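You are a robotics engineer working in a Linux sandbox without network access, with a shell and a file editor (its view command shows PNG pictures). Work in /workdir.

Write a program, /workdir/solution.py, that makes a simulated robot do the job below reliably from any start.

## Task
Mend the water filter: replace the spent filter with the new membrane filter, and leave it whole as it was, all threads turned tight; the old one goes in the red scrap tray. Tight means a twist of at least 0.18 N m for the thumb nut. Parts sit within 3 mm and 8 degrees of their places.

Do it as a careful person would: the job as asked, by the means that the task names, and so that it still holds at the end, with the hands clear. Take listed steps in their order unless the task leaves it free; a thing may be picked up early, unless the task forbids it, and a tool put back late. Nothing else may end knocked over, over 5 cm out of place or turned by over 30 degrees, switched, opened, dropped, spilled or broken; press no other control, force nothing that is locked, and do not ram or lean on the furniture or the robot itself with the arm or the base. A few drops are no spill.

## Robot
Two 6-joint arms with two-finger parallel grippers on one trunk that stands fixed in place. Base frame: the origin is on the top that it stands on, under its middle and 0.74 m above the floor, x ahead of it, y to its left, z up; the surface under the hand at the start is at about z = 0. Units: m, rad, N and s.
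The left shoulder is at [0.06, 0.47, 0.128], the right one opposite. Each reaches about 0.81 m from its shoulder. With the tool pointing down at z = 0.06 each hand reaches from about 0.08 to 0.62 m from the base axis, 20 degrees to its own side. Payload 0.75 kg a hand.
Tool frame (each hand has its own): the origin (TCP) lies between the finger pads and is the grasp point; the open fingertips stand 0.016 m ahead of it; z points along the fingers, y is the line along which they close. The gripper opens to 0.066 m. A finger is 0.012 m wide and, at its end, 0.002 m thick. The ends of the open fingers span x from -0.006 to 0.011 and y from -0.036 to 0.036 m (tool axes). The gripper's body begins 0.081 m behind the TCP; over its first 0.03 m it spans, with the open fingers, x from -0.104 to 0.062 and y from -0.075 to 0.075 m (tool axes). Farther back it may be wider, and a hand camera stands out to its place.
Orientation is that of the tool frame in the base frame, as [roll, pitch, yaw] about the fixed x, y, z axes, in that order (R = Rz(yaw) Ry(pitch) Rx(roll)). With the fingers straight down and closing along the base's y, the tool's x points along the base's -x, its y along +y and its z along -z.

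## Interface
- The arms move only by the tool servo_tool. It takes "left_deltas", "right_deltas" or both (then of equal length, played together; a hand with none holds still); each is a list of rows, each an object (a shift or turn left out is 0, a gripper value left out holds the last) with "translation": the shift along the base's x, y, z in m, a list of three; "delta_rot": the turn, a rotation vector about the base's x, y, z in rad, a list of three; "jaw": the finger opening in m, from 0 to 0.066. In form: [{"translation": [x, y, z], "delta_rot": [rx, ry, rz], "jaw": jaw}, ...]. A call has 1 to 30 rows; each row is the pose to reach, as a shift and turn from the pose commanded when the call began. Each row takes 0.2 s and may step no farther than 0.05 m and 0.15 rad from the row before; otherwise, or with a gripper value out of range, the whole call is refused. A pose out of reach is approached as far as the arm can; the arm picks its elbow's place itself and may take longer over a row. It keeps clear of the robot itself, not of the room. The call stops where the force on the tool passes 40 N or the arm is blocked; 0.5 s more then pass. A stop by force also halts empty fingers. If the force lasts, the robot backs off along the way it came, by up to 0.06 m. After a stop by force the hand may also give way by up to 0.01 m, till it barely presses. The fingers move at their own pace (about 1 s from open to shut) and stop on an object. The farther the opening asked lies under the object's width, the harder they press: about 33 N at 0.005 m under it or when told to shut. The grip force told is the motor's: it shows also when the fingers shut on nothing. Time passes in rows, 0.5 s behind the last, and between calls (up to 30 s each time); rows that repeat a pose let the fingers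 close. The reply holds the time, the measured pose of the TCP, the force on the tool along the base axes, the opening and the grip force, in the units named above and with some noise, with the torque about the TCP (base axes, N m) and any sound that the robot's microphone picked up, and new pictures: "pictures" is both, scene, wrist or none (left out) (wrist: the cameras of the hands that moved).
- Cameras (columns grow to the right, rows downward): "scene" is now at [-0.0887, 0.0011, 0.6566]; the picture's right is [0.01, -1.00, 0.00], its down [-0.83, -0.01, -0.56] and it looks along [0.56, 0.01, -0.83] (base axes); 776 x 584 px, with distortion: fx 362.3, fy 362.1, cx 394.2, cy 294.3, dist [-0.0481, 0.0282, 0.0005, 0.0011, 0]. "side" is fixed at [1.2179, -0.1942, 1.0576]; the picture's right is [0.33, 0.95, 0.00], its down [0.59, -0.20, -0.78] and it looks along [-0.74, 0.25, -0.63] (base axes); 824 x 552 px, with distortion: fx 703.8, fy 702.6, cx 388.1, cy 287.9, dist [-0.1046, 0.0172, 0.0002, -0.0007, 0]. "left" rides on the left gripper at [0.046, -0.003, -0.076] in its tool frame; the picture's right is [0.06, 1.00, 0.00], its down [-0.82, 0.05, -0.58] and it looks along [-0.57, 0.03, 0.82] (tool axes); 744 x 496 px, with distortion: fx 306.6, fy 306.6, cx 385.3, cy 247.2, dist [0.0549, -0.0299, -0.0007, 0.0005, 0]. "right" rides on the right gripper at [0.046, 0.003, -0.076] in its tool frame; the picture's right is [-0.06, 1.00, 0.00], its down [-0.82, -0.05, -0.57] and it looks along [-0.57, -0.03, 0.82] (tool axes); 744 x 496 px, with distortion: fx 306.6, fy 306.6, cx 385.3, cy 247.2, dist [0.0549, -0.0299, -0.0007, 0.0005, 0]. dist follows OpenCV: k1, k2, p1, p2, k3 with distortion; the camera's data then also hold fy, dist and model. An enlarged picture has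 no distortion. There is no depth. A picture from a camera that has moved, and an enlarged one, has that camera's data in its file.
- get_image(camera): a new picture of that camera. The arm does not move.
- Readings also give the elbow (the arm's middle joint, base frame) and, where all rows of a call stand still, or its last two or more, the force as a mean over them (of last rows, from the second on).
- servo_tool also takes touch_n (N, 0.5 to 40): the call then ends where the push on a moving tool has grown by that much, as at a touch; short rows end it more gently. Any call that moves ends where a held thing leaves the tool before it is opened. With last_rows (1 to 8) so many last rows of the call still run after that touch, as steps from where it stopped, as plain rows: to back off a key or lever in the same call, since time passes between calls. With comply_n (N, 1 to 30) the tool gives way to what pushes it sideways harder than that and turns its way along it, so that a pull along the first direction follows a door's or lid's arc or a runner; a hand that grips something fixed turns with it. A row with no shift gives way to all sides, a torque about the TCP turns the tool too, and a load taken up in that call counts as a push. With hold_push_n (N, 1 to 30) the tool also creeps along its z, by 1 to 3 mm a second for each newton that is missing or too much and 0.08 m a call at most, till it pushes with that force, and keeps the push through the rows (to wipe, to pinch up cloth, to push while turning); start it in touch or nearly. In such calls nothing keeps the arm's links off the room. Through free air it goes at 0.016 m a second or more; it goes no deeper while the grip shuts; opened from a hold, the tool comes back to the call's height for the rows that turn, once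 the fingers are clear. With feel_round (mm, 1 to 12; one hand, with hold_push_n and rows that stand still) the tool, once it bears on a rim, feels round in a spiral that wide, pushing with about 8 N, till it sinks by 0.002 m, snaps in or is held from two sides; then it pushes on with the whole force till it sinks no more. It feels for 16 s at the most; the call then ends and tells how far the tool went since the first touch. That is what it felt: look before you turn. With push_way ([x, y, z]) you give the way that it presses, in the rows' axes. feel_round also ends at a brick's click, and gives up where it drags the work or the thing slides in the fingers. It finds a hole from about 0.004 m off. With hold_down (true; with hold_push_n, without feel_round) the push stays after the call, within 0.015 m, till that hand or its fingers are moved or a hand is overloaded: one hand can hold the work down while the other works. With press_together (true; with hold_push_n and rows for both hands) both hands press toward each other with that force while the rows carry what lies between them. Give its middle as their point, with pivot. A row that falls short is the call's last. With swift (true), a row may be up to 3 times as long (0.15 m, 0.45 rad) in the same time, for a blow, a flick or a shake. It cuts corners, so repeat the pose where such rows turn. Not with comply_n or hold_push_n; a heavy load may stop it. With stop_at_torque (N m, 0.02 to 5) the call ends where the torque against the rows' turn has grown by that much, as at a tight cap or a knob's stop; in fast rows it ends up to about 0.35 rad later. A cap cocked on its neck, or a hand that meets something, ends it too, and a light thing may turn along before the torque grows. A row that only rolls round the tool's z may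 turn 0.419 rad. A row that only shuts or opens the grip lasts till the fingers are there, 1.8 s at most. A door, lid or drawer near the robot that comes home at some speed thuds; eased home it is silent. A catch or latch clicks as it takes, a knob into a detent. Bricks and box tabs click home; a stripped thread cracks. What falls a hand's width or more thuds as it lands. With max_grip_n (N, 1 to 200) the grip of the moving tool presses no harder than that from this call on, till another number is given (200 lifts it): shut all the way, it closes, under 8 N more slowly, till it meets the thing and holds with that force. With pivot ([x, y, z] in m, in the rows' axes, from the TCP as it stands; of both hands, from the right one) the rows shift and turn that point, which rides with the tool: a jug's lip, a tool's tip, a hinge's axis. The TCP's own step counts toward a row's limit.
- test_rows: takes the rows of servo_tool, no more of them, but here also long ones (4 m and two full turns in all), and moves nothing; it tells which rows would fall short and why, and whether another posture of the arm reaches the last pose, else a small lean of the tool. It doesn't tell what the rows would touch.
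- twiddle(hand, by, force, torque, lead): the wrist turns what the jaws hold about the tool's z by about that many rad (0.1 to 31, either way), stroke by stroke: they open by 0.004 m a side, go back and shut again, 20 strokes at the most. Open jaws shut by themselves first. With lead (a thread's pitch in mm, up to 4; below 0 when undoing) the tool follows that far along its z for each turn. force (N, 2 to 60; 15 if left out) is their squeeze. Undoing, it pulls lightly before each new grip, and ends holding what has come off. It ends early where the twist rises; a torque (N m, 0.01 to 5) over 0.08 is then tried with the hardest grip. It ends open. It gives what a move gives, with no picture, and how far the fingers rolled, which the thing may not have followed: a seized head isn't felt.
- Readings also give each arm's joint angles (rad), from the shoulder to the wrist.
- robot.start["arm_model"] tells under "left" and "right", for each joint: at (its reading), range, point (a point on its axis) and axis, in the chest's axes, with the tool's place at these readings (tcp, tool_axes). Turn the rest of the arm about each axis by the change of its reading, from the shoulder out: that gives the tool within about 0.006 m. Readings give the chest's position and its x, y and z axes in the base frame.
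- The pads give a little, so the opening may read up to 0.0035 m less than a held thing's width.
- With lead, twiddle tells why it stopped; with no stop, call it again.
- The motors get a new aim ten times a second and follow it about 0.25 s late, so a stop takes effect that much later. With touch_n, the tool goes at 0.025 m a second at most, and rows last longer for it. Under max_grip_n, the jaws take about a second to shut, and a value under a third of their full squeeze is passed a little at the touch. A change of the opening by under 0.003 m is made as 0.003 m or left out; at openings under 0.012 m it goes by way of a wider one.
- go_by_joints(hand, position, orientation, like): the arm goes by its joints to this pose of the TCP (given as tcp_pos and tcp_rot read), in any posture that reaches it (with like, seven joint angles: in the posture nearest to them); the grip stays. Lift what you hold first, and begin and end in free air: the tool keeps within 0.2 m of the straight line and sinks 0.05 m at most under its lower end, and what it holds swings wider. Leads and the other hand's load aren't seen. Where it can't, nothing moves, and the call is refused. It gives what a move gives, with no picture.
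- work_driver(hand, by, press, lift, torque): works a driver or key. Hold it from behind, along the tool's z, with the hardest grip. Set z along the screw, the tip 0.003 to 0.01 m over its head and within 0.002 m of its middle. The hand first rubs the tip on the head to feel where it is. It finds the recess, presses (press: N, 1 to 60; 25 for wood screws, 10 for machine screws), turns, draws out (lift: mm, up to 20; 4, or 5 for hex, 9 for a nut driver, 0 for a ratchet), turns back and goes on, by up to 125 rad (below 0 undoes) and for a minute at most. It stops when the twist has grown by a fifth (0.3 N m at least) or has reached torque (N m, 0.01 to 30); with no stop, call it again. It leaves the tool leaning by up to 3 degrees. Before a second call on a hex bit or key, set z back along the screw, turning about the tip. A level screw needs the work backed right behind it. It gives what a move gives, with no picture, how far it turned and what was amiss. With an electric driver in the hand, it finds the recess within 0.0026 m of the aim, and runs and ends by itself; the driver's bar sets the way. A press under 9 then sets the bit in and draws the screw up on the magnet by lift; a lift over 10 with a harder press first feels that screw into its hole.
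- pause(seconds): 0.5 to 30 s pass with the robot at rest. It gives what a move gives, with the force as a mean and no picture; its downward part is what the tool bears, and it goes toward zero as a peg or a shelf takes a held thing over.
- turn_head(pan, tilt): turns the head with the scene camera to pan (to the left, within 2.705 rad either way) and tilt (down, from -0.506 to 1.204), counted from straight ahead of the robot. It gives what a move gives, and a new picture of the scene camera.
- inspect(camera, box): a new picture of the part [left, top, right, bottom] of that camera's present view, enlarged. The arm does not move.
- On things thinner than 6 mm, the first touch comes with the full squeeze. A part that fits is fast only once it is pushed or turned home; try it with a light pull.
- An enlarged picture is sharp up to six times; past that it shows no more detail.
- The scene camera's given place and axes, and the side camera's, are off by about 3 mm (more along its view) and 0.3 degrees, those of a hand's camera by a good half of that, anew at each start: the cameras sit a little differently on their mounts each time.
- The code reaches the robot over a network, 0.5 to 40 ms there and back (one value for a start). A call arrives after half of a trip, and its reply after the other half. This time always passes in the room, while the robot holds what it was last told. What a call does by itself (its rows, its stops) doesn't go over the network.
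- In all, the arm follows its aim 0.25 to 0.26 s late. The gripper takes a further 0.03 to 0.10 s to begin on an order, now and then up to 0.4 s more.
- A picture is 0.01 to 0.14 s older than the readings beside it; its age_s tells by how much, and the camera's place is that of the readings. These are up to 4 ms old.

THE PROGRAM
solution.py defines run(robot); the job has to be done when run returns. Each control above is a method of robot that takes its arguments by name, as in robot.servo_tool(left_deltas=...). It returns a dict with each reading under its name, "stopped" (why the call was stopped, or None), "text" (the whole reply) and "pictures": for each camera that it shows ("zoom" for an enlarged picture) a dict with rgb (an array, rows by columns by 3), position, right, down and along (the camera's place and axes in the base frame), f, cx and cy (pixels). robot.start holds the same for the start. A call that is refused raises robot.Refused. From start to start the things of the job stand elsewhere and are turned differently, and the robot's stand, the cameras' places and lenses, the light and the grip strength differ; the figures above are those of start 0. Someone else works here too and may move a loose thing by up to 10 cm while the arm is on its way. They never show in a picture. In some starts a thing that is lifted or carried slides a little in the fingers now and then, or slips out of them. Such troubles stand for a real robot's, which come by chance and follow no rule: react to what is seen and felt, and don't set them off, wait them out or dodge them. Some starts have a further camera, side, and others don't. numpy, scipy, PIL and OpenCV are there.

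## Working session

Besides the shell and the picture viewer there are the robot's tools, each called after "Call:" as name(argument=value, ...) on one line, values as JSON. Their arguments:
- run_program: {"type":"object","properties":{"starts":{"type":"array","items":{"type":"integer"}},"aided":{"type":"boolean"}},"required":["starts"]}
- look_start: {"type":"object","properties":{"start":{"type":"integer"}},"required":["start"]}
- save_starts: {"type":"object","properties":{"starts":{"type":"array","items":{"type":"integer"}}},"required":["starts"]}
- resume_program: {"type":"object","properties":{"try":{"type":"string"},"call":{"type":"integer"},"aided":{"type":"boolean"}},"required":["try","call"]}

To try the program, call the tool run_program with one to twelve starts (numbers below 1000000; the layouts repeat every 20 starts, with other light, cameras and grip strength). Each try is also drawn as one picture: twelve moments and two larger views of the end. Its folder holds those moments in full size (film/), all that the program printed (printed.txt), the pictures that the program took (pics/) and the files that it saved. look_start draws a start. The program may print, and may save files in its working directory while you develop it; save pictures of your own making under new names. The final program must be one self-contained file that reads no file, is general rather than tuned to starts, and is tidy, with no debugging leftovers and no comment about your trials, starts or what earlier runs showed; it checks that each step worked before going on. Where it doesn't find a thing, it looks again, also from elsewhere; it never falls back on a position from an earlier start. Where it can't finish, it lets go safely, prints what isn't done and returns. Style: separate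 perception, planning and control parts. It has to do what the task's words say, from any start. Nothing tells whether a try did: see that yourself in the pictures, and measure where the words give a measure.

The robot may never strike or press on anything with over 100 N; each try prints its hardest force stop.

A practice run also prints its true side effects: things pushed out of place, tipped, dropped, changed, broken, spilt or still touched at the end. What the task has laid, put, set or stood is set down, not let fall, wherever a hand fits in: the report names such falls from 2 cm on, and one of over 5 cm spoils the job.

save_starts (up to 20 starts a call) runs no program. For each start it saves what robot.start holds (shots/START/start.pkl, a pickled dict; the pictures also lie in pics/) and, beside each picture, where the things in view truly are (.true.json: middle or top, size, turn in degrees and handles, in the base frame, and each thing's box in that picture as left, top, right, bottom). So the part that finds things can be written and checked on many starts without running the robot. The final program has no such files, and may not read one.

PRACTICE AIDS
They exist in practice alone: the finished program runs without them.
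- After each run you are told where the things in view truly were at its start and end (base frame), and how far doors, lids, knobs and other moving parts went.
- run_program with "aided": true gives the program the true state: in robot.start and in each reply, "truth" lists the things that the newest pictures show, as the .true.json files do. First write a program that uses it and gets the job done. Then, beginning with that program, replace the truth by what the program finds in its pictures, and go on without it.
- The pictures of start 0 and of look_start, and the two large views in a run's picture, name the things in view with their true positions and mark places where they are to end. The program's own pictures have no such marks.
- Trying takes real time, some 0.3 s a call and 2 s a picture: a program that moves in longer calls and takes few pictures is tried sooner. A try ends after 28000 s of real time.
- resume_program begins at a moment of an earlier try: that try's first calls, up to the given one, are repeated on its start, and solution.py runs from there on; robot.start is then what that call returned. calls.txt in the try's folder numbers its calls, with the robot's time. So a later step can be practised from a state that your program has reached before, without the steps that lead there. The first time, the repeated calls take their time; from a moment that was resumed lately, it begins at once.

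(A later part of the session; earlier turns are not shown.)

```bash
cd /workdir; python3 -c "
import json,glob
for s in range(20):
    th={}
    for f in glob.glob(f'shots/{s}/pics/*.true.json'):
        for t in json.load(open(f))['things']:
            th[t['name']]=t
    g=lambda n:(th[n]['centre'][:2],th[n]['yaw'])
    print(s,'board',g('blue kit board'),'rack',g('filter rack'),'spent',g('spent filter'),'new',g('new membrane filter'),'tray',g('red scrap tray'),[n for n in th if n not in ('blue kit board','filter rack','spent filter','new membrane filter','red scrap tray','carbon filter','clamp bar','filter leaflet','filter scrap','pipe link','polishing filter','sediment filter','thumb nut')])
"
```

```text
0 board ([0.31, -0.005], -90.0) rack ([0.32, -0.005], -90.0) spent ([0.32, -0.036], -90.0) new ([0.31, -0.265], -90.0) tray ([0.31, 0.263], -90.0) []
1 board ([0.26, -0.005], -90.0) rack ([0.27, -0.005], -90.0) spent ([0.27, -0.036], -90.0) new ([0.26, -0.265], -90.0) tray ([0.26, 0.263], -90.0) []
2 board ([0.31, -0.005], -90.0) rack ([0.32, -0.005], -90.0) spent ([0.32, -0.036], -90.0) new ([0.31, -0.265], -90.0) tray ([0.31, 0.263], -90.0) []
3 board ([0.31, -0.005], -90.0) rack ([0.32, -0.005], -90.0) spent ([0.32, -0.036], -90.0) new ([0.31, -0.265], -90.0) tray ([0.31, 0.263], -90.0) []
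4 board ([0.31, -0.055], -90.0) rack ([0.32, -0.055], -90.0) spent ([0.32, -0.086], -90.0) new ([0.31, -0.315], -90.0) tray ([0.31, 0.213], -90.0) []
5 board ([0.31, -0.005], -90.0) rack ([0.32, -0.005], -90.0) spent ([0.32, -0.036], -90.0) new ([0.31, -0.265], -90.0) tray ([0.31, 0.263], -90.0) []
6 board ([0.31, -0.005], -90.0) rack ([0.32, -0.005], -90.0) spent ([0.32, -0.036], -90.0) new ([0.31, -0.265], -90.0) tray ([0.31, 0.263], -90.0) []
7 board ([0.31, -0.005], -90.0) rack ([0.32, -0.005], -90.0) spent ([0.32, -0.036], -90.0) new ([0.31, -0.265], -90.0) tray ([0.31, 0.263], -90.0) []
8 board ([0.31, -0.005], -90.0) rack ([0.32, -0.005], -90.0) spent ([0.32, -0.036], -90.0) new ([0.358, -0.29], -23.0) tray ([0.31, 0.263], -90.0) []
9 board ([0.31, -0.005], -90.0) rack ([0.32, -0.005], -90.0) spent ([0.32, -0.036], -90.0) new ([0.31, -0.265], -90.0) tray ([0.31, 0.263], -90.0) []
10 board ([0.31, -0.005], -90.0) rack ([0.32, -0.005], -90.0) spent ([0.32, -0.036], -90.0) new ([0.31, -0.265], -90.0) tray ([0.31, 0.263], -90.0) []
11 board ([0.26, -0.005], -90.0) rack ([0.27, -0.005], -90.0) spent ([0.27, -0.036], -90.0) new ([0.301, -0.22], -17.0) tray ([0.26, 0.263], -90.0) []
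12 board ([0.31, -0.005], -90.0) rack ([0.32, -0.005], -90.0) spent ([0.32, -0.036], -90.0) new ([0.31, -0.265], -90.0) tray ([0.31, 0.263], -90.0) []
13 board ([0.26, -0.005], -90.0) rack ([0.27, -0.005], -90.0) spent ([0.27, -0.036], -90.0) new ([0.26, -0.265], -90.0) tray ([0.26, 0.263], -90.0) []
14 board ([0.31, -0.005], -90.0) rack ([0.32, -0.005], -90.0) spent ([0.32, -0.036], -90.0) new ([0.31, -0.265], -90.0) tray ([0.31, 0.263], -90.0) []
15 board ([0.31, -0.005], -90.0) rack ([0.32, -0.005], -90.0) spent ([0.32, -0.036], -90.0) new ([0.31, -0.265], -90.0) tray ([0.31, 0.263], -90.0) []
16 board ([0.31, -0.005], -90.0) rack ([0.32, -0.005], -90.0) spent ([0.32, -0.036], -90.0) new ([0.348, -0.227], -24.0) tray ([0.31, 0.263], -90.0) []
17 board ([0.31, -0.005], -90.0) rack ([0.32, -0.005], -90.0) spent ([0.32, -0.036], -90.0) new ([0.354, -0.233], 38.0) tray ([0.31, 0.263], -90.0) []
18 board ([0.31, -0.005], -90.0) rack ([0.32, -0.005], -90.0) spent ([0.32, -0.036], -90.0) new ([0.31, -0.265], -90.0) tray ([0.31, 0.263], -90.0) []
19 board ([0.31, -0.005], -90.0) rack ([0.32, -0.005], -90.0) spent ([0.32, -0.036], -90.0) new ([0.359, -0.285], 151.0) tray ([0.31, 0.263], -90.0) []
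```

View /workdir/v/all0.png

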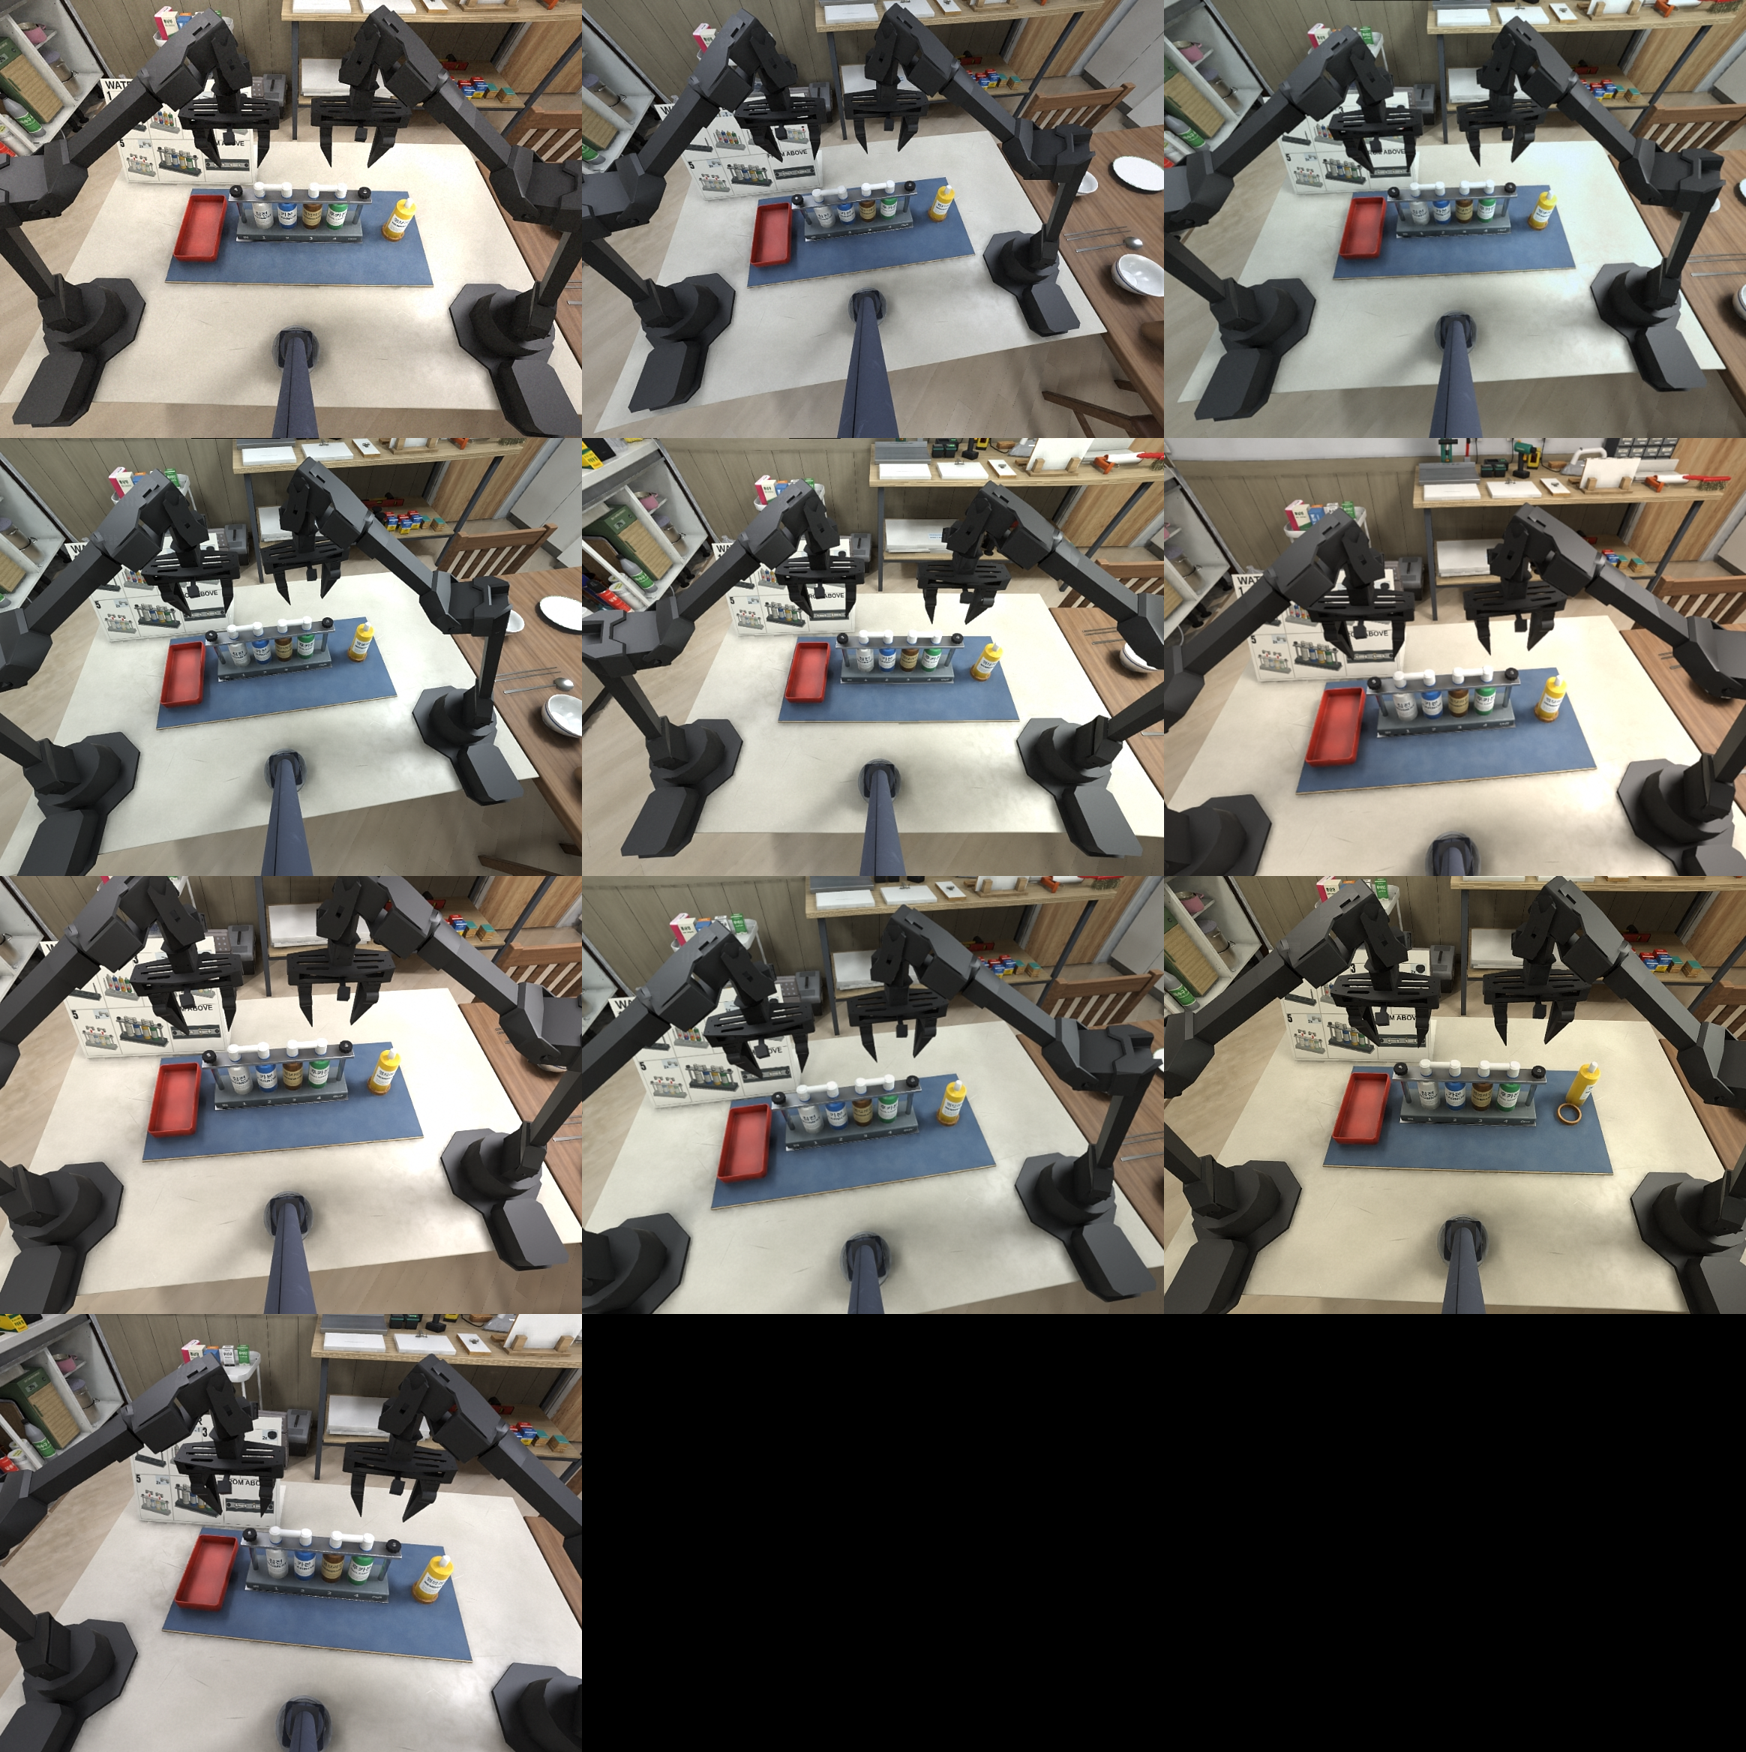

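View /workdir/v/all1.png

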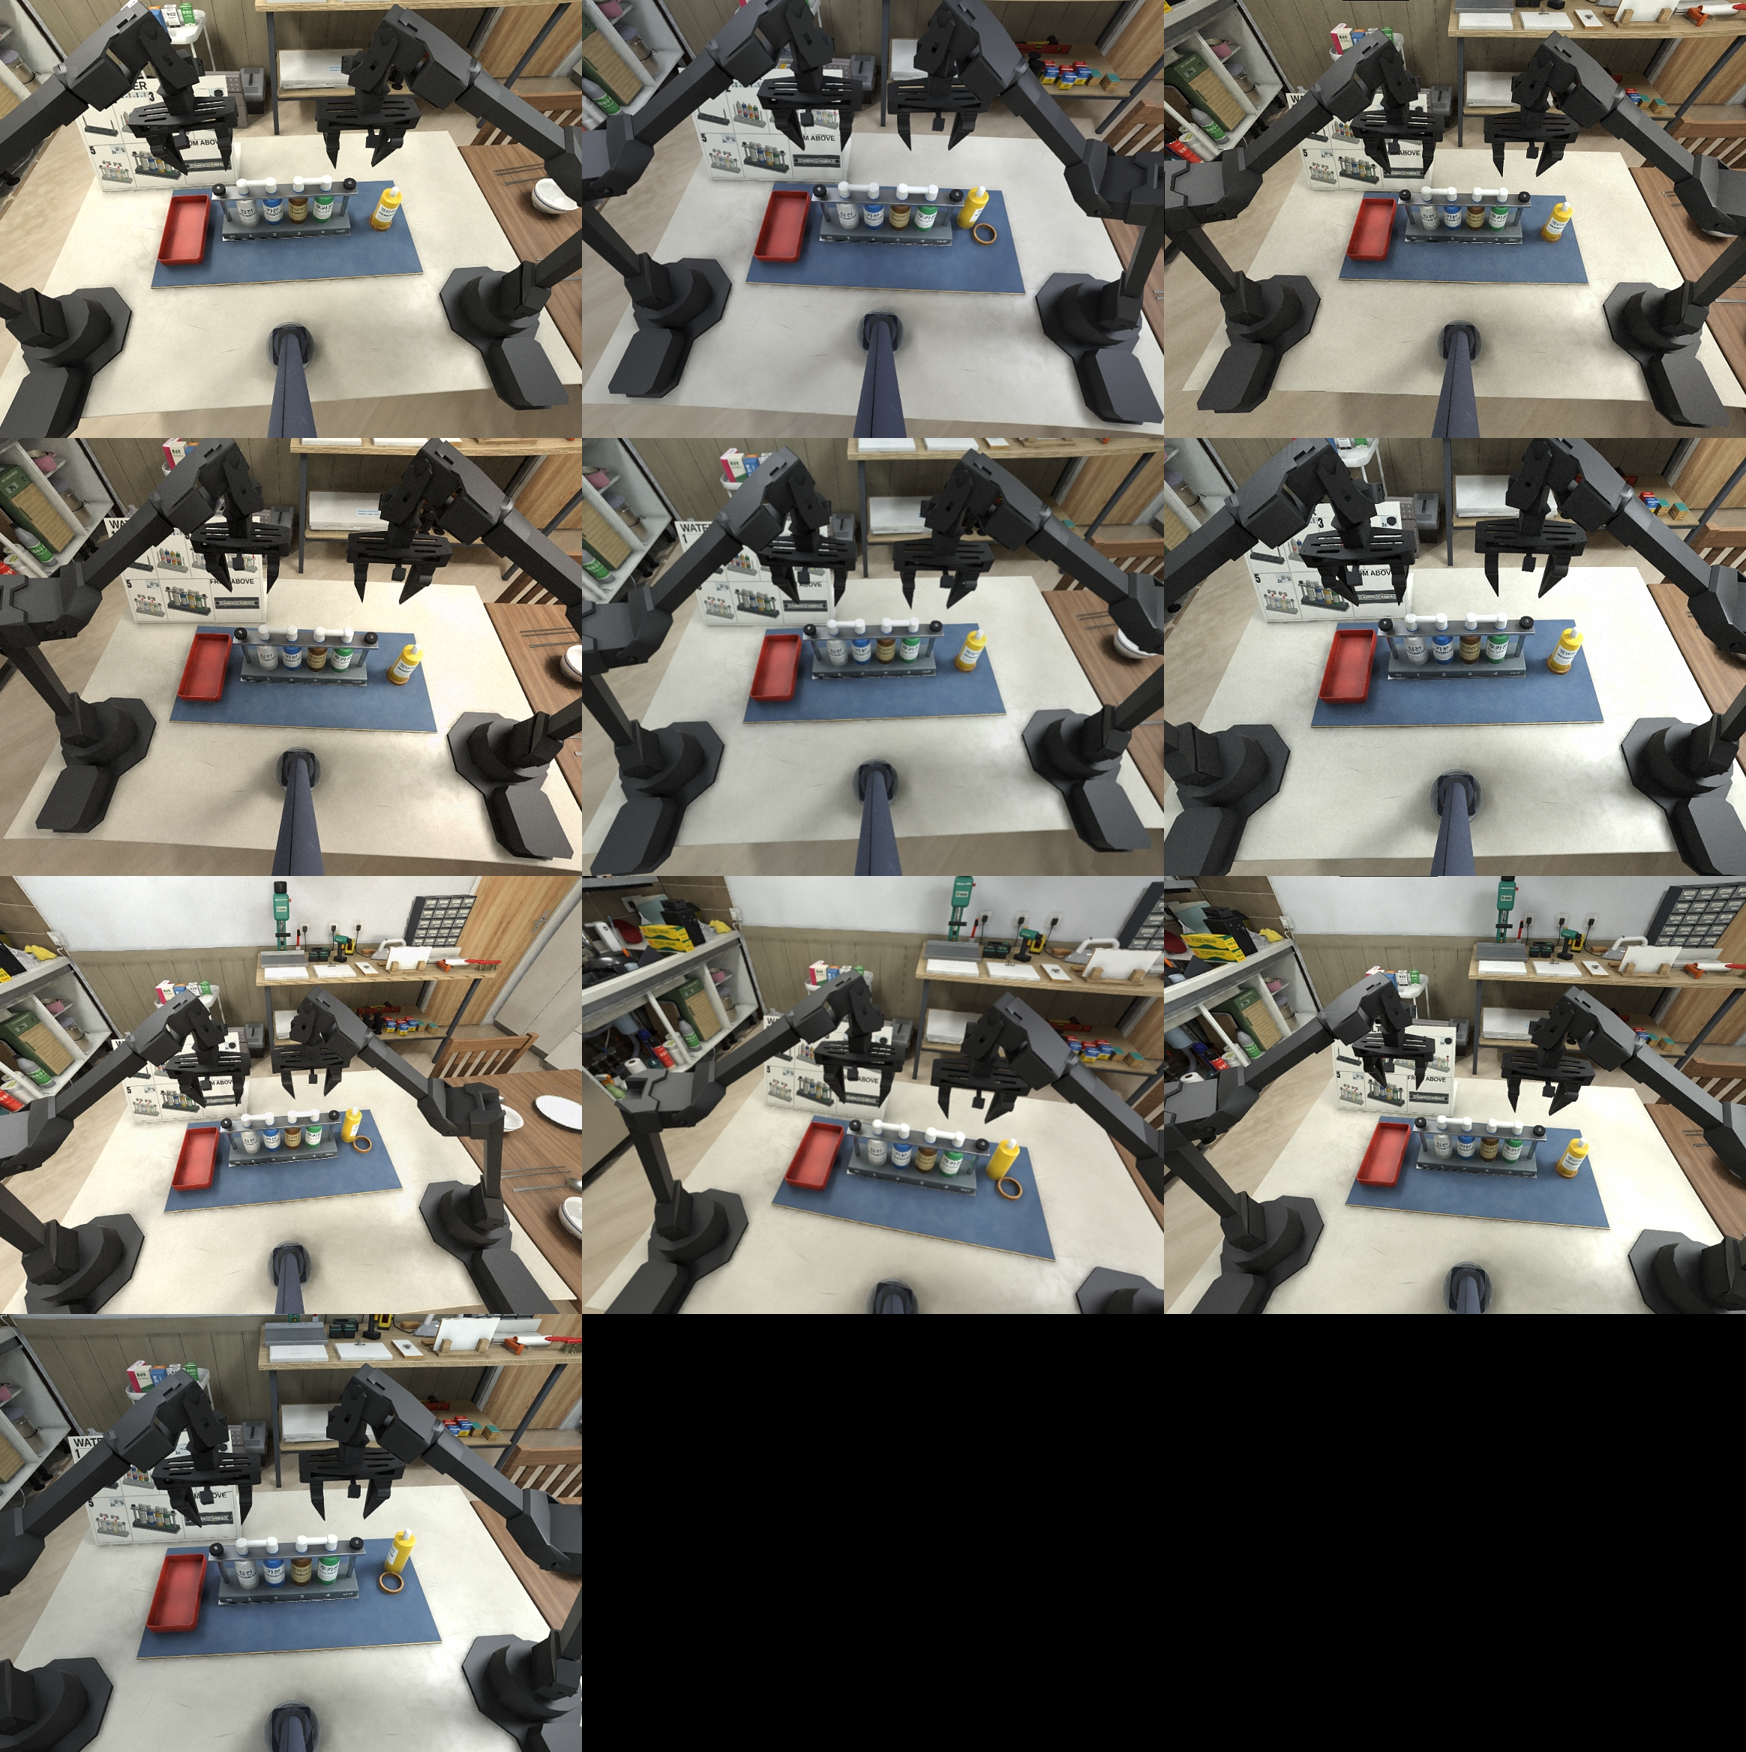

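```bash
cd /workdir; cat > solution.py <<'EOF'
import numpy as np, pickle
from scipy.spatial.transform import Rotation as Rot
def run(robot):
    print(robot.start.keys())
    print(robot.start.get('truth'))
    def rows(d,n): return [{"translation":list(np.array(d)*(i+1)/n)} for i in range(n)]
    r=robot.servo_tool(left_deltas=rows([-0.1,0.05,0.05],8),right_deltas=rows([0,-0.2,0.05],8),pictures="both")
    print(r['text']); print(r.keys())
    r=robot.inspect(camera="scene",box=[125,95,355,255])
    print(r['text']); print({k:v for k,v in r['pictures']['zoom'].items() if k!='rgb'},r['pictures']['zoom']['rgb'].shape)
    r=robot.inspect(camera="scene",box=[295,230,415,330])
    r=robot.inspect(camera="scene",box=[390,230,510,330])
    r=robot.inspect(camera="left",box=[370,245,690,495])
    r=robot.inspect(camera="side",box=[220,320,440,470])
    r=robot.inspect(camera="right",box=[400,50,700,250])
    print(r['text']); print({k:v for k,v in r['pictures']['zoom'].items() if k!='rgb'},r['pictures']['zoom']['rgb'].shape)
    print(r.get('truth'))
EOF
```

```text
(no output)
```

Call:
run_program(starts=[0], aided=true)

```text
start 0: the program ran to its end; ended at 2 s after 7 calls; force stops 0; side effects: none; picture: runs/002_start0/film.png
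truly, at the start (base frame, m): sediment filter middle [0.32, 0.09, 0.098], turned -90.0 degrees; carbon filter middle [0.32, 0.027, 0.098], turned -90.0 degrees; new membrane filter middle [0.31, -0.265, 0.084], turned -90.0 degrees; polishing filter middle [0.32, -0.099, 0.098], turned -90.0 degrees; clamp bar middle [0.32, -0.005, 0.153], turned -90.0 degrees; thumb nut middle [0.32, 0.145, 0.166], turned -90.0 degrees; pipe link middle [0.32, 0.058, 0.175], turned -90.0 degrees; thumb nut middle [0.32, -0.155, 0.166], turned -90.0 degrees; pipe link middle [0.32, -0.068, 0.175], turned -90.0 degrees; spent filter middle [0.32, -0.036, 0.098], turned -90.0 degrees; filter scrap top [0.31, 0.263, 0.013], turned -90.0 degrees; filter rack middle [0.32, -0.005, 0.093], turned -90.0 degrees; blue kit board middle [0.31, -0.005, 0.012], turned -90.0 degrees; red scrap tray middle [0.31, 0.263, 0.027], turned -90.0 degrees; filter leaflet middle [0.583, 0.344, 0.133], turned -91.0 degrees
truly, at the end (base frame, m): sediment filter middle [0.32, 0.09, 0.098], turned -90.0 degrees; carbon filter middle [0.32, 0.027, 0.098], turned -90.0 degrees; new membrane filter middle [0.31, -0.265, 0.084], turned -90.0 degrees; polishing filter middle [0.32, -0.099, 0.098], turned -90.0 degrees; clamp bar middle [0.32, -0.005, 0.153], turned -90.0 degrees; thumb nut middle [0.32, 0.145, 0.166], turned -90.0 degrees; pipe link middle [0.32, 0.058, 0.175], turned -90.0 degrees; thumb nut middle [0.32, -0.155, 0.166], turned -90.0 degrees; pipe link middle [0.32, -0.068, 0.175], turned -90.0 degrees; spent filter middle [0.32, -0.036, 0.098], turned -90.0 degrees; filter scrap top [0.31, 0.263, 0.013], turned -90.0 degrees; red scrap tray middle [0.31, 0.263, 0.027], turned -90.0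 degrees; filter rack middle [0.32, -0.005, 0.093], turned -90.0 degrees; blue kit board middle [0.31, -0.005, 0.012], turned -90.0 degrees
rray([-0.0887,  0.0011,  0.6566]), 'right': array([ 0.015 , -0.9999,  0.    ]), 'down': array([-0.8271, -0.0124, -0.5619]), 'along': array([ 0.5618,  0.0084, -0.8272]), 'f': 1188.6, 'cx': 904.7, 'cy': 691.2, 'age_s': 0.031} (584, 776, 3)
2.53 times; it has an f, cx and cy of its own
{'position': array([ 0.2377, -0.2799,  0.4439]), 'right': array([ 0.0593,  0.9981, -0.0123]), 'down': array([ 0.8242, -0.042 ,  0.5648]), 'along': array([ 0.5631, -0.0436, -0.8252]), 'f': 776.0, 'cx': -36.5, 'cy': 491.3, 'age_s': 0.04} (500, 744, 3)
[{'name': 'sediment filter', 'centre': [0.32, 0.09, 0.098], 'size': [0.048, 0.048, 0.149], 'yaw': -90.0, 'tilt': 0, 'foot_top_z': [0.023, 0.172]}, {'name': 'carbon filter', 'centre': [0.32, 0.027, 0.098], 'size': [0.048, 0.048, 0.149], 'yaw': -90.0, 'tilt': 0, 'foot_top_z': [0.023, 0.172]}, {'name': 'new membrane filter', 'centre': [0.31, -0.265, 0.084], 'size': [0.048, 0.048, 0.149], 'yaw': -90.0, 'tilt': 0, 'foot_top_z': [0.009, 0.158]}, {'name': 'polishing filter', 'centre': [0.32, -0.099, 0.098], 'size': [0.048, 0.048, 0.149], 'yaw': -90.0, 'tilt': 0, 'foot_top_z': [0.023, 0.172]}, {'name': 'clamp bar', 'centre': [0.32, -0.005, 0.153], 'size': [0.336, 0.038, 0.009], 'yaw': -90.0, 'tilt': 0, 'foot_top_z': [0.148, 0.157]}, {'name': 'thumb nut', 'centre': [0.32, 0.145, 0.166], 'size': [0.03, 0.03, 0.017], 'yaw': -90.0, 'tilt': 0, 'foot_top_z': [0.157, 0.174]}, {'name': 'pipe link', 'centre': [0.32, 0.058, 0.175], 'size': [0.088, 0.025, 0.034], 'yaw': -90.0, 'tilt': 0, 'foot_top_z': [0.158, 0.192]}, {'name': 'thumb nut', 'centre': [0.32, -0.155, 0.166], 'size': [0.03, 0.03, 0.017], 'yaw': -90.0, 'tilt': 0, 'foot_top_z':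 [0.157, 0.174]}, {'name': 'pipe link', 'centre': [0.32, -0.068, 0.175], 'size': [0.088, 0.025, 0.034], 'yaw': -90.0, 'tilt': 0, 'foot_top_z': [0.158, 0.192]}, {'name': 'spent filter', 'centre': [0.32, -0.036, 0.098], 'size': [0.048, 0.048, 0.149], 'yaw': -90.0, 'tilt': 0, 'foot_top_z': [0.023, 0.172]}, {'name': 'filter scrap', 'top': [0.31, 0.263, 0.013], 'size': [0.099, 0.194], 'yaw': -90.0}, {'name': 'red scrap tray', 'centre': [0.31, 0.263, 0.027], 'size': [0.105, 0.2, 0.035], 'yaw': -90.0, 'tilt': 0, 'foot_top_z': [0.009, 0.044]}, {'name': 'filter rack', 'centre': [0.32, -0.005, 0.093], 'size': [0.344, 0.092, 0.167], 'yaw': -90.0, 'tilt': 0, 'foot_top_z': [0.009, 0.176]}, {'name': 'blue kit board', 'centre': [0.31, -0.005, 0.012], 'size': [0.68, 0.31, 0.023], 'yaw': -90.0, 'tilt': 0, 'foot_top_z': [0.0, 0.023]}]
```

```bash
cd /workdir; ls -R runs/002_start0; cat runs/002_start0/calls.txt; cut -c1-400 runs/002_start0/printed.txt | head -40
```

```text
runs/002_start0:
calls.txt
film
film.png
pics
printed.txt
solution.py

runs/002_start0/film:
00_0s.png
01_0s.png
02_0s.png
03_2s.png
04_2s.png
05_2s.png
06_2s.png
07_2s.png
08_2s.png
09_2s.png
10_2s.png
11_2s.png

runs/002_start0/pics:
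000_left.json
000_left.png
000_right.json
000_right.png
000_scene.json
000_scene.png
000_side.json
000_side.png
001_left.json
001_left.png
001_right.json
001_right.png
001_scene.json
001_scene.png
002_zoom.json
002_zoom.png
003_zoom.json
003_zoom.png
004_zoom.json
004_zoom.png
005_zoom.json
005_zoom.png
006_zoom.json
006_zoom.png
007_zoom.json
007_zoom.png
1 2.2 s servo_tool
2 2.2 s inspect
3 2.3 s inspect
4 2.3 s inspect
5 2.3 s inspect
6 2.3 s inspect
7 2.4 s inspect
dict_keys(['stopped', 'text', 'clock', 'left_tcp_pos', 'left_tcp_rot', 'left_force', 'left_torque', 'left_grip_width', 'left_gripper_force', 'left_joint angles', 'left_elbow', 'right_tcp_pos', 'right_tcp_rot', 'right_force', 'right_torque', 'right_grip_width', 'right_gripper_force', 'right_joint angles', 'right_elbow', 'chest position', 'chest axes', 'head pan, tilt', 'truth', 'pictures', 'arm_mod
[{'name': 'sediment filter', 'centre': [0.32, 0.09, 0.098], 'size': [0.048, 0.048, 0.149], 'yaw': -90.0, 'tilt': 0, 'foot_top_z': [0.023, 0.172]}, {'name': 'carbon filter', 'centre': [0.32, 0.027, 0.098], 'size': [0.048, 0.048, 0.149], 'yaw': -90.0, 'tilt': 0, 'foot_top_z': [0.023, 0.172]}, {'name': 'new membrane filter', 'centre': [0.31, -0.265, 0.084], 'size': [0.048, 0.048, 0.149], 'yaw': -90.0
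clock: 2.2
left_tcp_pos: [0.1739, 0.1472, 0.364]
left_tcp_rot: [3.124, -0.005, 3.141]
left_force: [5.1, -12.2, 9.2]
left_torque: [-0.3, -0.05, -0.04]
left_grip_width: 0.066
left_gripper_force: 0.0
left_joint angles: [1.232, 0.072, 0.0, 1.011, 0.0, 2.077, 1.232]
left_elbow: [0.087, 0.3941, 0.4229]
right_tcp_pos: [0.2824, -0.2826, 0.3673]
right_tcp_rot: [-3.133, -0.012, -3.141]
right_force: [9.1, 8.9, 10.3]
right_torque: [0.11, -0.23, -0.06]
right_grip_width: 0.066
right_gripper_force: 0.1
right_joint angles: [0.7, -0.112, 0.0, 1.22, 0.002, 2.051, 0.698]
right_elbow: [0.0799, -0.4529, 0.4329]
left joints allow a turn about the tool's z of: [4.189, -1.745]
right joints allow a turn about the tool's z of: [2.269, -3.665]
chest position: [-0.0001, 0.0001, 0.1279]
chest axes: [[1.0, 0.0, 0.0], [0.0, 1.0, 0.0], [0.0, 0.0, 1.0]]
head pan, tilt: [0.016, 0.974]
dict_keys(['stopped', 'text', 'clock', 'left_tcp_pos', 'left_tcp_rot', 'left_force', 'left_torque', 'left_grip_width', 'left_gripper_force', 'left_joint angles', 'left_elbow', 'right_tcp_pos', 'right_tcp_rot', 'right_force', 'right_torque', 'right_grip_width', 'right_gripper_force', 'right_joint angles', 'right_elbow', "left joints allow a turn about the tool's z of", "right joints allow a turn ab
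3.28 times; it has an f, cx and cy of its own
{'position': array([-0.0887,  0.0011,  0.6566]), 'right': array([ 0.015 , -0.9999,  0.    ]), 'down': array([-0.8271, -0.0124, -0.5619]), 'along': array([ 0.5618,  0.0084, -0.8272]), 'f': 1188.6, 'cx': 904.7, 'cy': 691.2, 'age_s': 0.031} (584, 776, 3)
2.53 times; it has an f, cx and cy of its own
{'position': array([ 0.2377, -0.2799,  0.4439]), 'right': array([ 0.0593,  0.9981, -0.0123]), 'down': array([ 0.8242, -0.042 ,  0.5648]), 'along': array([ 0.5631, -0.0436, -0.8252]), 'f': 776.0, 'cx': -36.5, 'cy': 491.3, 'age_s': 0.04} (500, 744, 3)
[{'name': 'sediment filter', 'centre': [0.32, 0.09, 0.098], 'size': [0.048, 0.048, 0.149], 'yaw': -90.0, 'tilt': 0, 'foot_top_z': [0.023, 0.172]}, {'name': 'carbon filter', 'centre': [0.32, 0.027, 0.098], 'size': [0.048, 0.048, 0.149], 'yaw': -90.0, 'tilt': 0, 'foot_top_z': [0.023, 0.172]}, {'name': 'new membrane filter', 'centre': [0.31, -0.265, 0.084], 'size': [0.048, 0.048, 0.149], 'yaw': -90.0
```

```bash
cd /workdir; cat > mont.py <<'EOF'
import sys
from PIL import Image, ImageDraw
def mont(out, files, cols=2, scale=1.0):
    ims=[Image.open(f).convert('RGB') for f in files]
    ims=[im.resize((int(im.width*scale),int(im.height*scale)),Image.LANCZOS) for im in ims]
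    w=max(i.width for i in ims);h=max(i.height for i in ims)
    rows=(len(ims)+cols-1)//cols
    W=Image.new('RGB',(w*cols,h*rows))
    for i,im in enumerate(ims):
        ImageDraw.Draw(im).text((3,3),files[i].split('/')[-1],fill=(255,0,255))
        W.paste(im,(w*(i%cols),h*(i//cols)))
    W.save(out)
if __name__=='__main__':
    mont(sys.argv[1],sys.argv[4:],int(sys.argv[2]),float(sys.argv[3]))
EOF
python3 mont.py v/a.png 2 1 runs/002_start0/pics/00[2-7]_zoom.png
```

```text
(no output)
```

View /workdir/v/a.png

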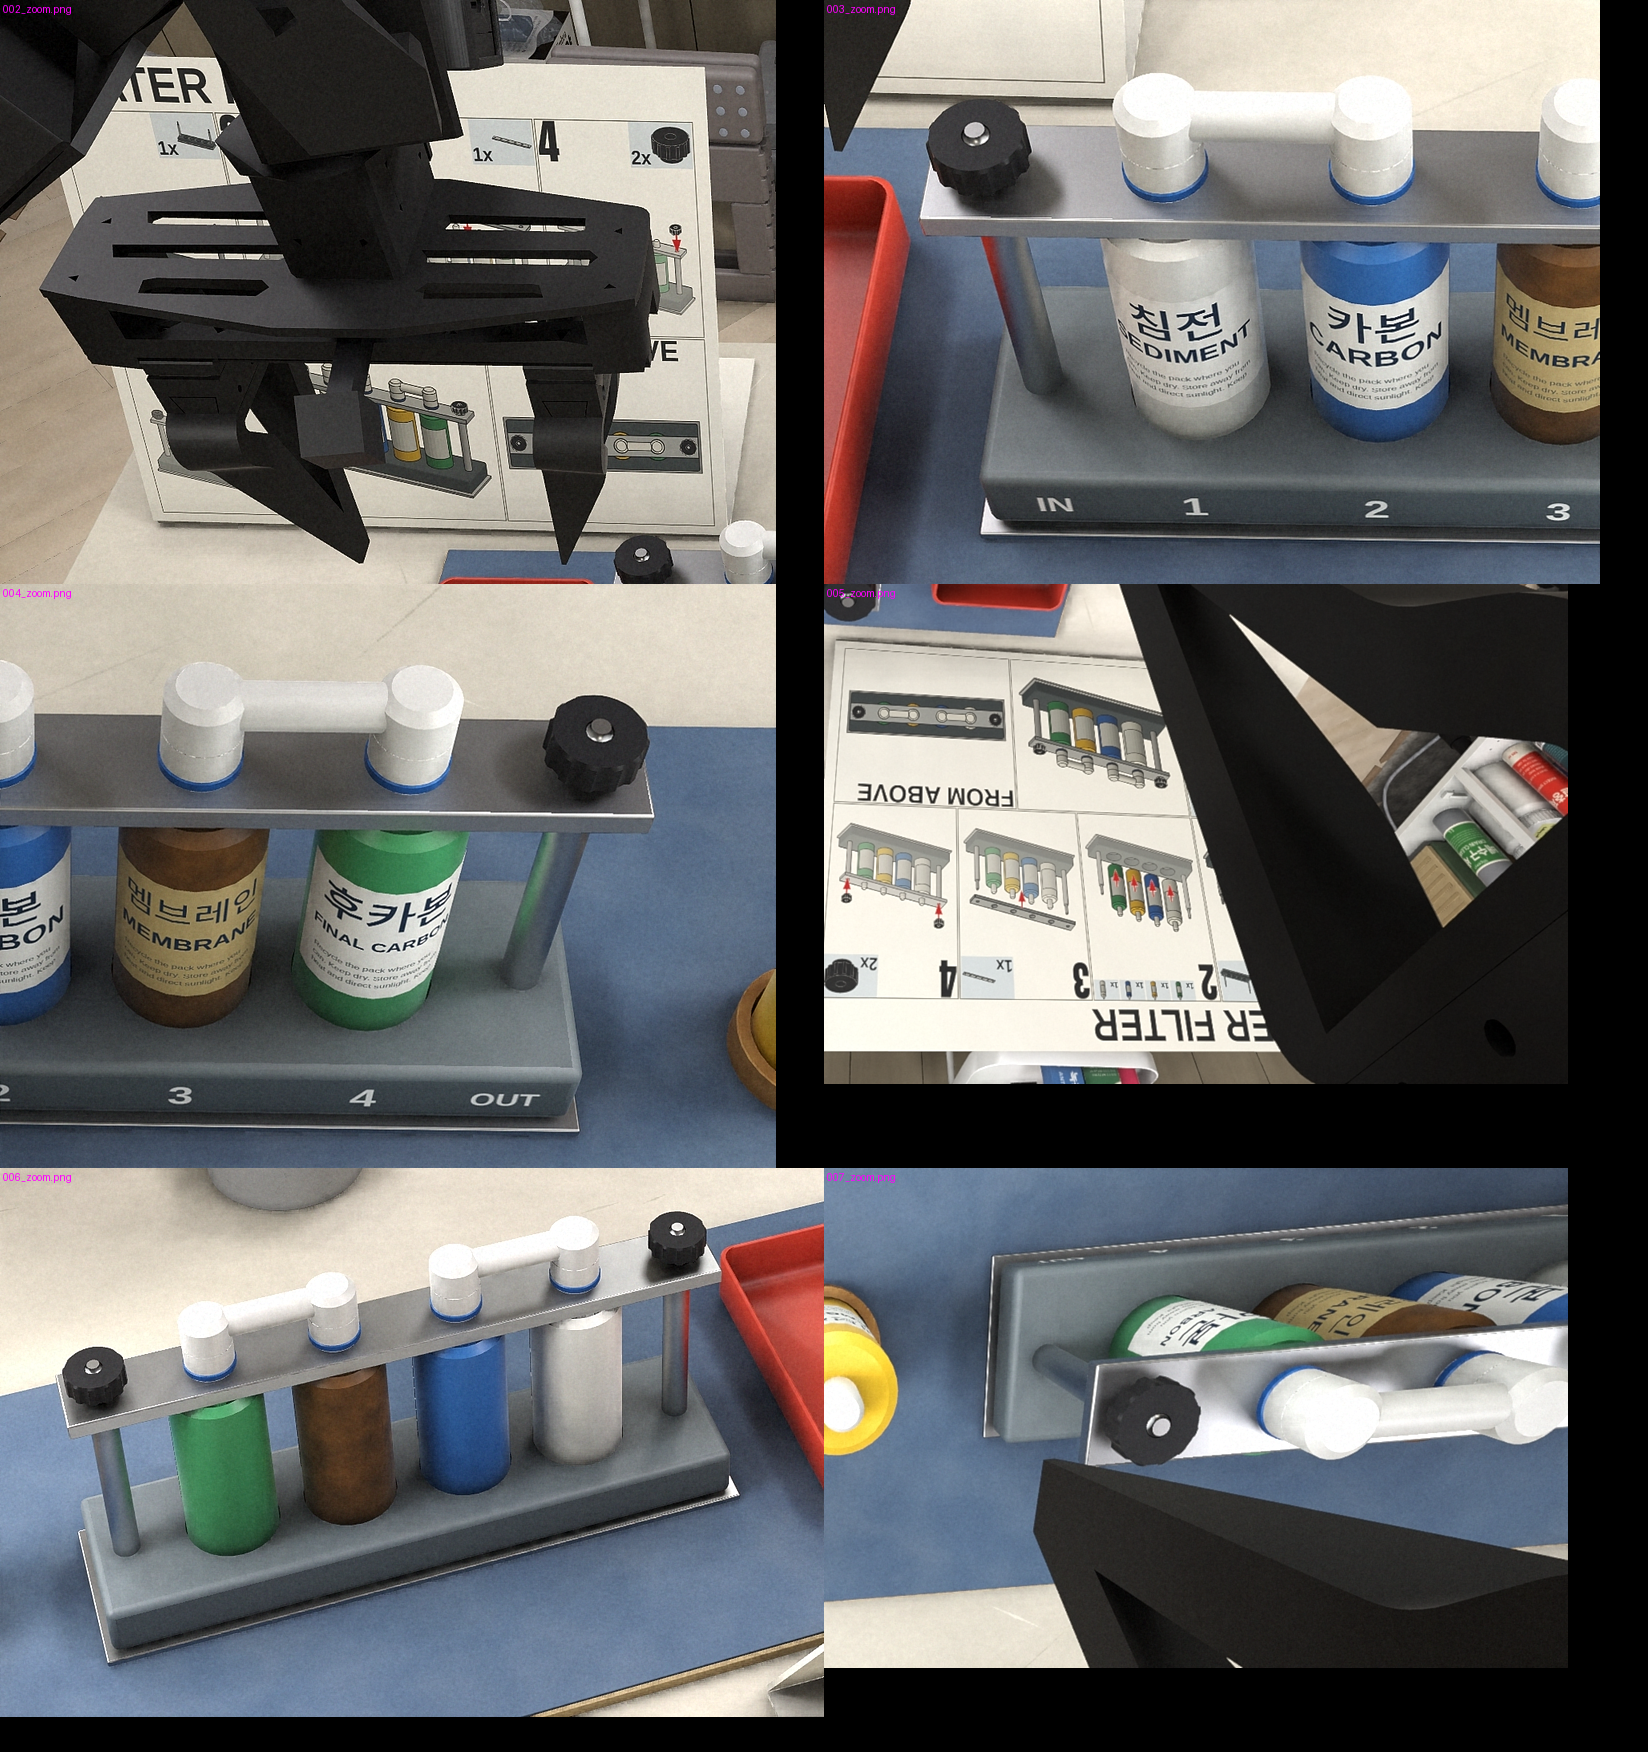

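```bash
cd /workdir; cat > solution.py <<'EOF'
import numpy as np, pickle, os, time
from scipy.spatial.transform import Rotation as Rot
LOG=[]
def run(robot):
    print(os.getcwd(), os.listdir('.'))
    cmd={h:[np.array(robot.start[h+'_tcp_pos']),Rot.from_euler('xyz',robot.start[h+'_tcp_rot'])] for h in('left','right')}
    def log(tag,r):
        LOG.append((tag,{h:(cmd[h][0].copy(),cmd[h][1].as_matrix()) for h in cmd},r))
    log('start',robot.start)
    def go(h,p=None,R=None,pic=None,tag='go',n=None):
        p=cmd[h][0] if p is None else np.array(p,float); R=cmd[h][1] if R is None else R
        d=p-cmd[h][0]; w=(R*cmd[h][1].inv()).as_rotvec()
        n=n or int(max(1,np.ceil(np.linalg.norm(d)/0.02),np.ceil(np.linalg.norm(w)/0.12)))
        rows=[{"translation":list(d*(i+1)/n),"delta_rot":list(w*(i+1)/n)} for i in range(n)]
        kw={h+'_deltas':rows}
        if pic: kw['pictures']=pic
        r=robot.servo_tool(**kw)
        cmd[h]=[p,R]; log(tag,r)
        if r['stopped']: print(tag,r['stopped'])
        return r
    D=Rot.from_euler('xyz',[np.pi,0,np.pi])
    t=time.time()
    go('left',[0.27,0.25,0.30],D)
    go('right',[0.32,-0.155,0.25],D)
    for k in range(3): log('pause',robot.pause(seconds=1.0))
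    log('pause',robot.pause(seconds=5.0))
    for ax in range(3):
        for s in [1]*8+[-1]*16+[1]*8:
            d=np.zeros(3); d[ax]=0.0015*s
            go('right',cmd['right'][0]+d,tag='step%d'%ax)
    for ax in range(3):
        for s in [1]*5+[-1]*10+[1]*5:
            d=np.zeros(3); d[ax]=0.01*s
            go('right',R=Rot.from_rotvec(d)*cmd['right'][1],tag='rot%d'%ax)
    print(time.time()-t)
    Z=lambda a:Rot.from_euler('z',a,degrees=True)
    X=lambda a:Rot.from_euler('x',a,degrees=True)
    Y=lambda a:Rot.from_euler('y',a,degrees=True)
    for h,s in(('right',-1),('left',1)):
        for p,R in [([0.32,0.15*s,0.23],D),([0.32,0.15*s,0.23],Z(45*s)*D),([0.32,0.15*s,0.23],Z(90*s)*D),([0.32,0.15*s,0.23],Z(-45*s)*D),([0.32,0.15*s,0.23],Z(-90*s)*D),
                    ([0.32,0.065*s,0.235],Z(-90*s)*D),([0.32,0.065*s,0.235],X(-20*s)*Z(-90*s)*D),([0.32,0.065*s,0.235],D),([0.32,0.065*s,0.235],Z(90*s)*D),([0.32,0.02*s,0.235],X(-25*s)*Z(90*s)*D),([0.32,0.15*s,0.23],D),
                    ([0.22,0.15*s,0.23],D),([0.2,0.12*s,0.12],D),([0.22,0.15*s,0.23],D),([0.36,0.26*s,0.25],D)]:
            go(h,p,R,'wrist',tag='pic_'+h)
    print(time.time()-t)
    pickle.dump(LOG,open('log.pkl','wb'))
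EOF
```

```text
(no output)
```

Call:
run_program(starts=[0])

```text
start 0: the program ran to its end; ended at 194 s after 192 calls; force stops 0; side effects: none; picture: runs/003_start0/film.png
truly, at the start (base frame, m): sediment filter middle [0.32, 0.09, 0.098], turned -90.0 degrees; carbon filter middle [0.32, 0.027, 0.098], turned -90.0 degrees; new membrane filter middle [0.31, -0.265, 0.084], turned -90.0 degrees; polishing filter middle [0.32, -0.099, 0.098], turned -90.0 degrees; clamp bar middle [0.32, -0.005, 0.153], turned -90.0 degrees; thumb nut middle [0.32, 0.145, 0.166], turned -90.0 degrees; pipe link middle [0.32, 0.058, 0.175], turned -90.0 degrees; thumb nut middle [0.32, -0.155, 0.166], turned -90.0 degrees; pipe link middle [0.32, -0.068, 0.175], turned -90.0 degrees; spent filter middle [0.32, -0.036, 0.098], turned -90.0 degrees; filter scrap top [0.31, 0.263, 0.013], turned -90.0 degrees; filter rack middle [0.32, -0.005, 0.093], turned -90.0 degrees; blue kit board middle [0.31, -0.005, 0.012], turned -90.0 degrees; red scrap tray middle [0.31, 0.263, 0.027], turned -90.0 degrees; filter leaflet middle [0.583, 0.344, 0.133], turned -91.0 degrees
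truly, at the end (base frame, m): sediment filter middle [0.32, 0.09, 0.098], turned -90.0 degrees; carbon filter middle [0.32, 0.027, 0.098], turned -90.0 degrees; new membrane filter middle [0.31, -0.265, 0.084], turned -90.0 degrees; polishing filter middle [0.32, -0.099, 0.098], turned -90.0 degrees; clamp bar middle [0.32, -0.005, 0.153], turned -90.0 degrees; thumb nut middle [0.32, 0.145, 0.166], turned -90.0 degrees; pipe link middle [0.32, 0.058, 0.175], turned -90.0 degrees; thumb nut middle [0.32, -0.155, 0.166], turned -90.0 degrees; pipe link middle [0.32, -0.068, 0.175], turned -90.0 degrees; spent filter middle [0.32, -0.036, 0.098], turned -90.0 degrees; filter scrap top [0.31, 0.263, 0.013], turned -90.0 degrees; red scrap tray middle [0.31, 0.263, 0.027], turned -90.0 degrees; filter leaflet middle [0.583, 0.344, 0.133], turned -91.0 degrees; filter rack middle [0.32, -0.005, 0.093], turned -90.0 degrees; blue kit board middle [0.31, -0.005, 0.012], turned -90.0 degrees
/workdir/runs/003_start0 ['.link', 'solution.py', 'printed.txt', 'pics']
403.574565410614
647.6215715408325
```

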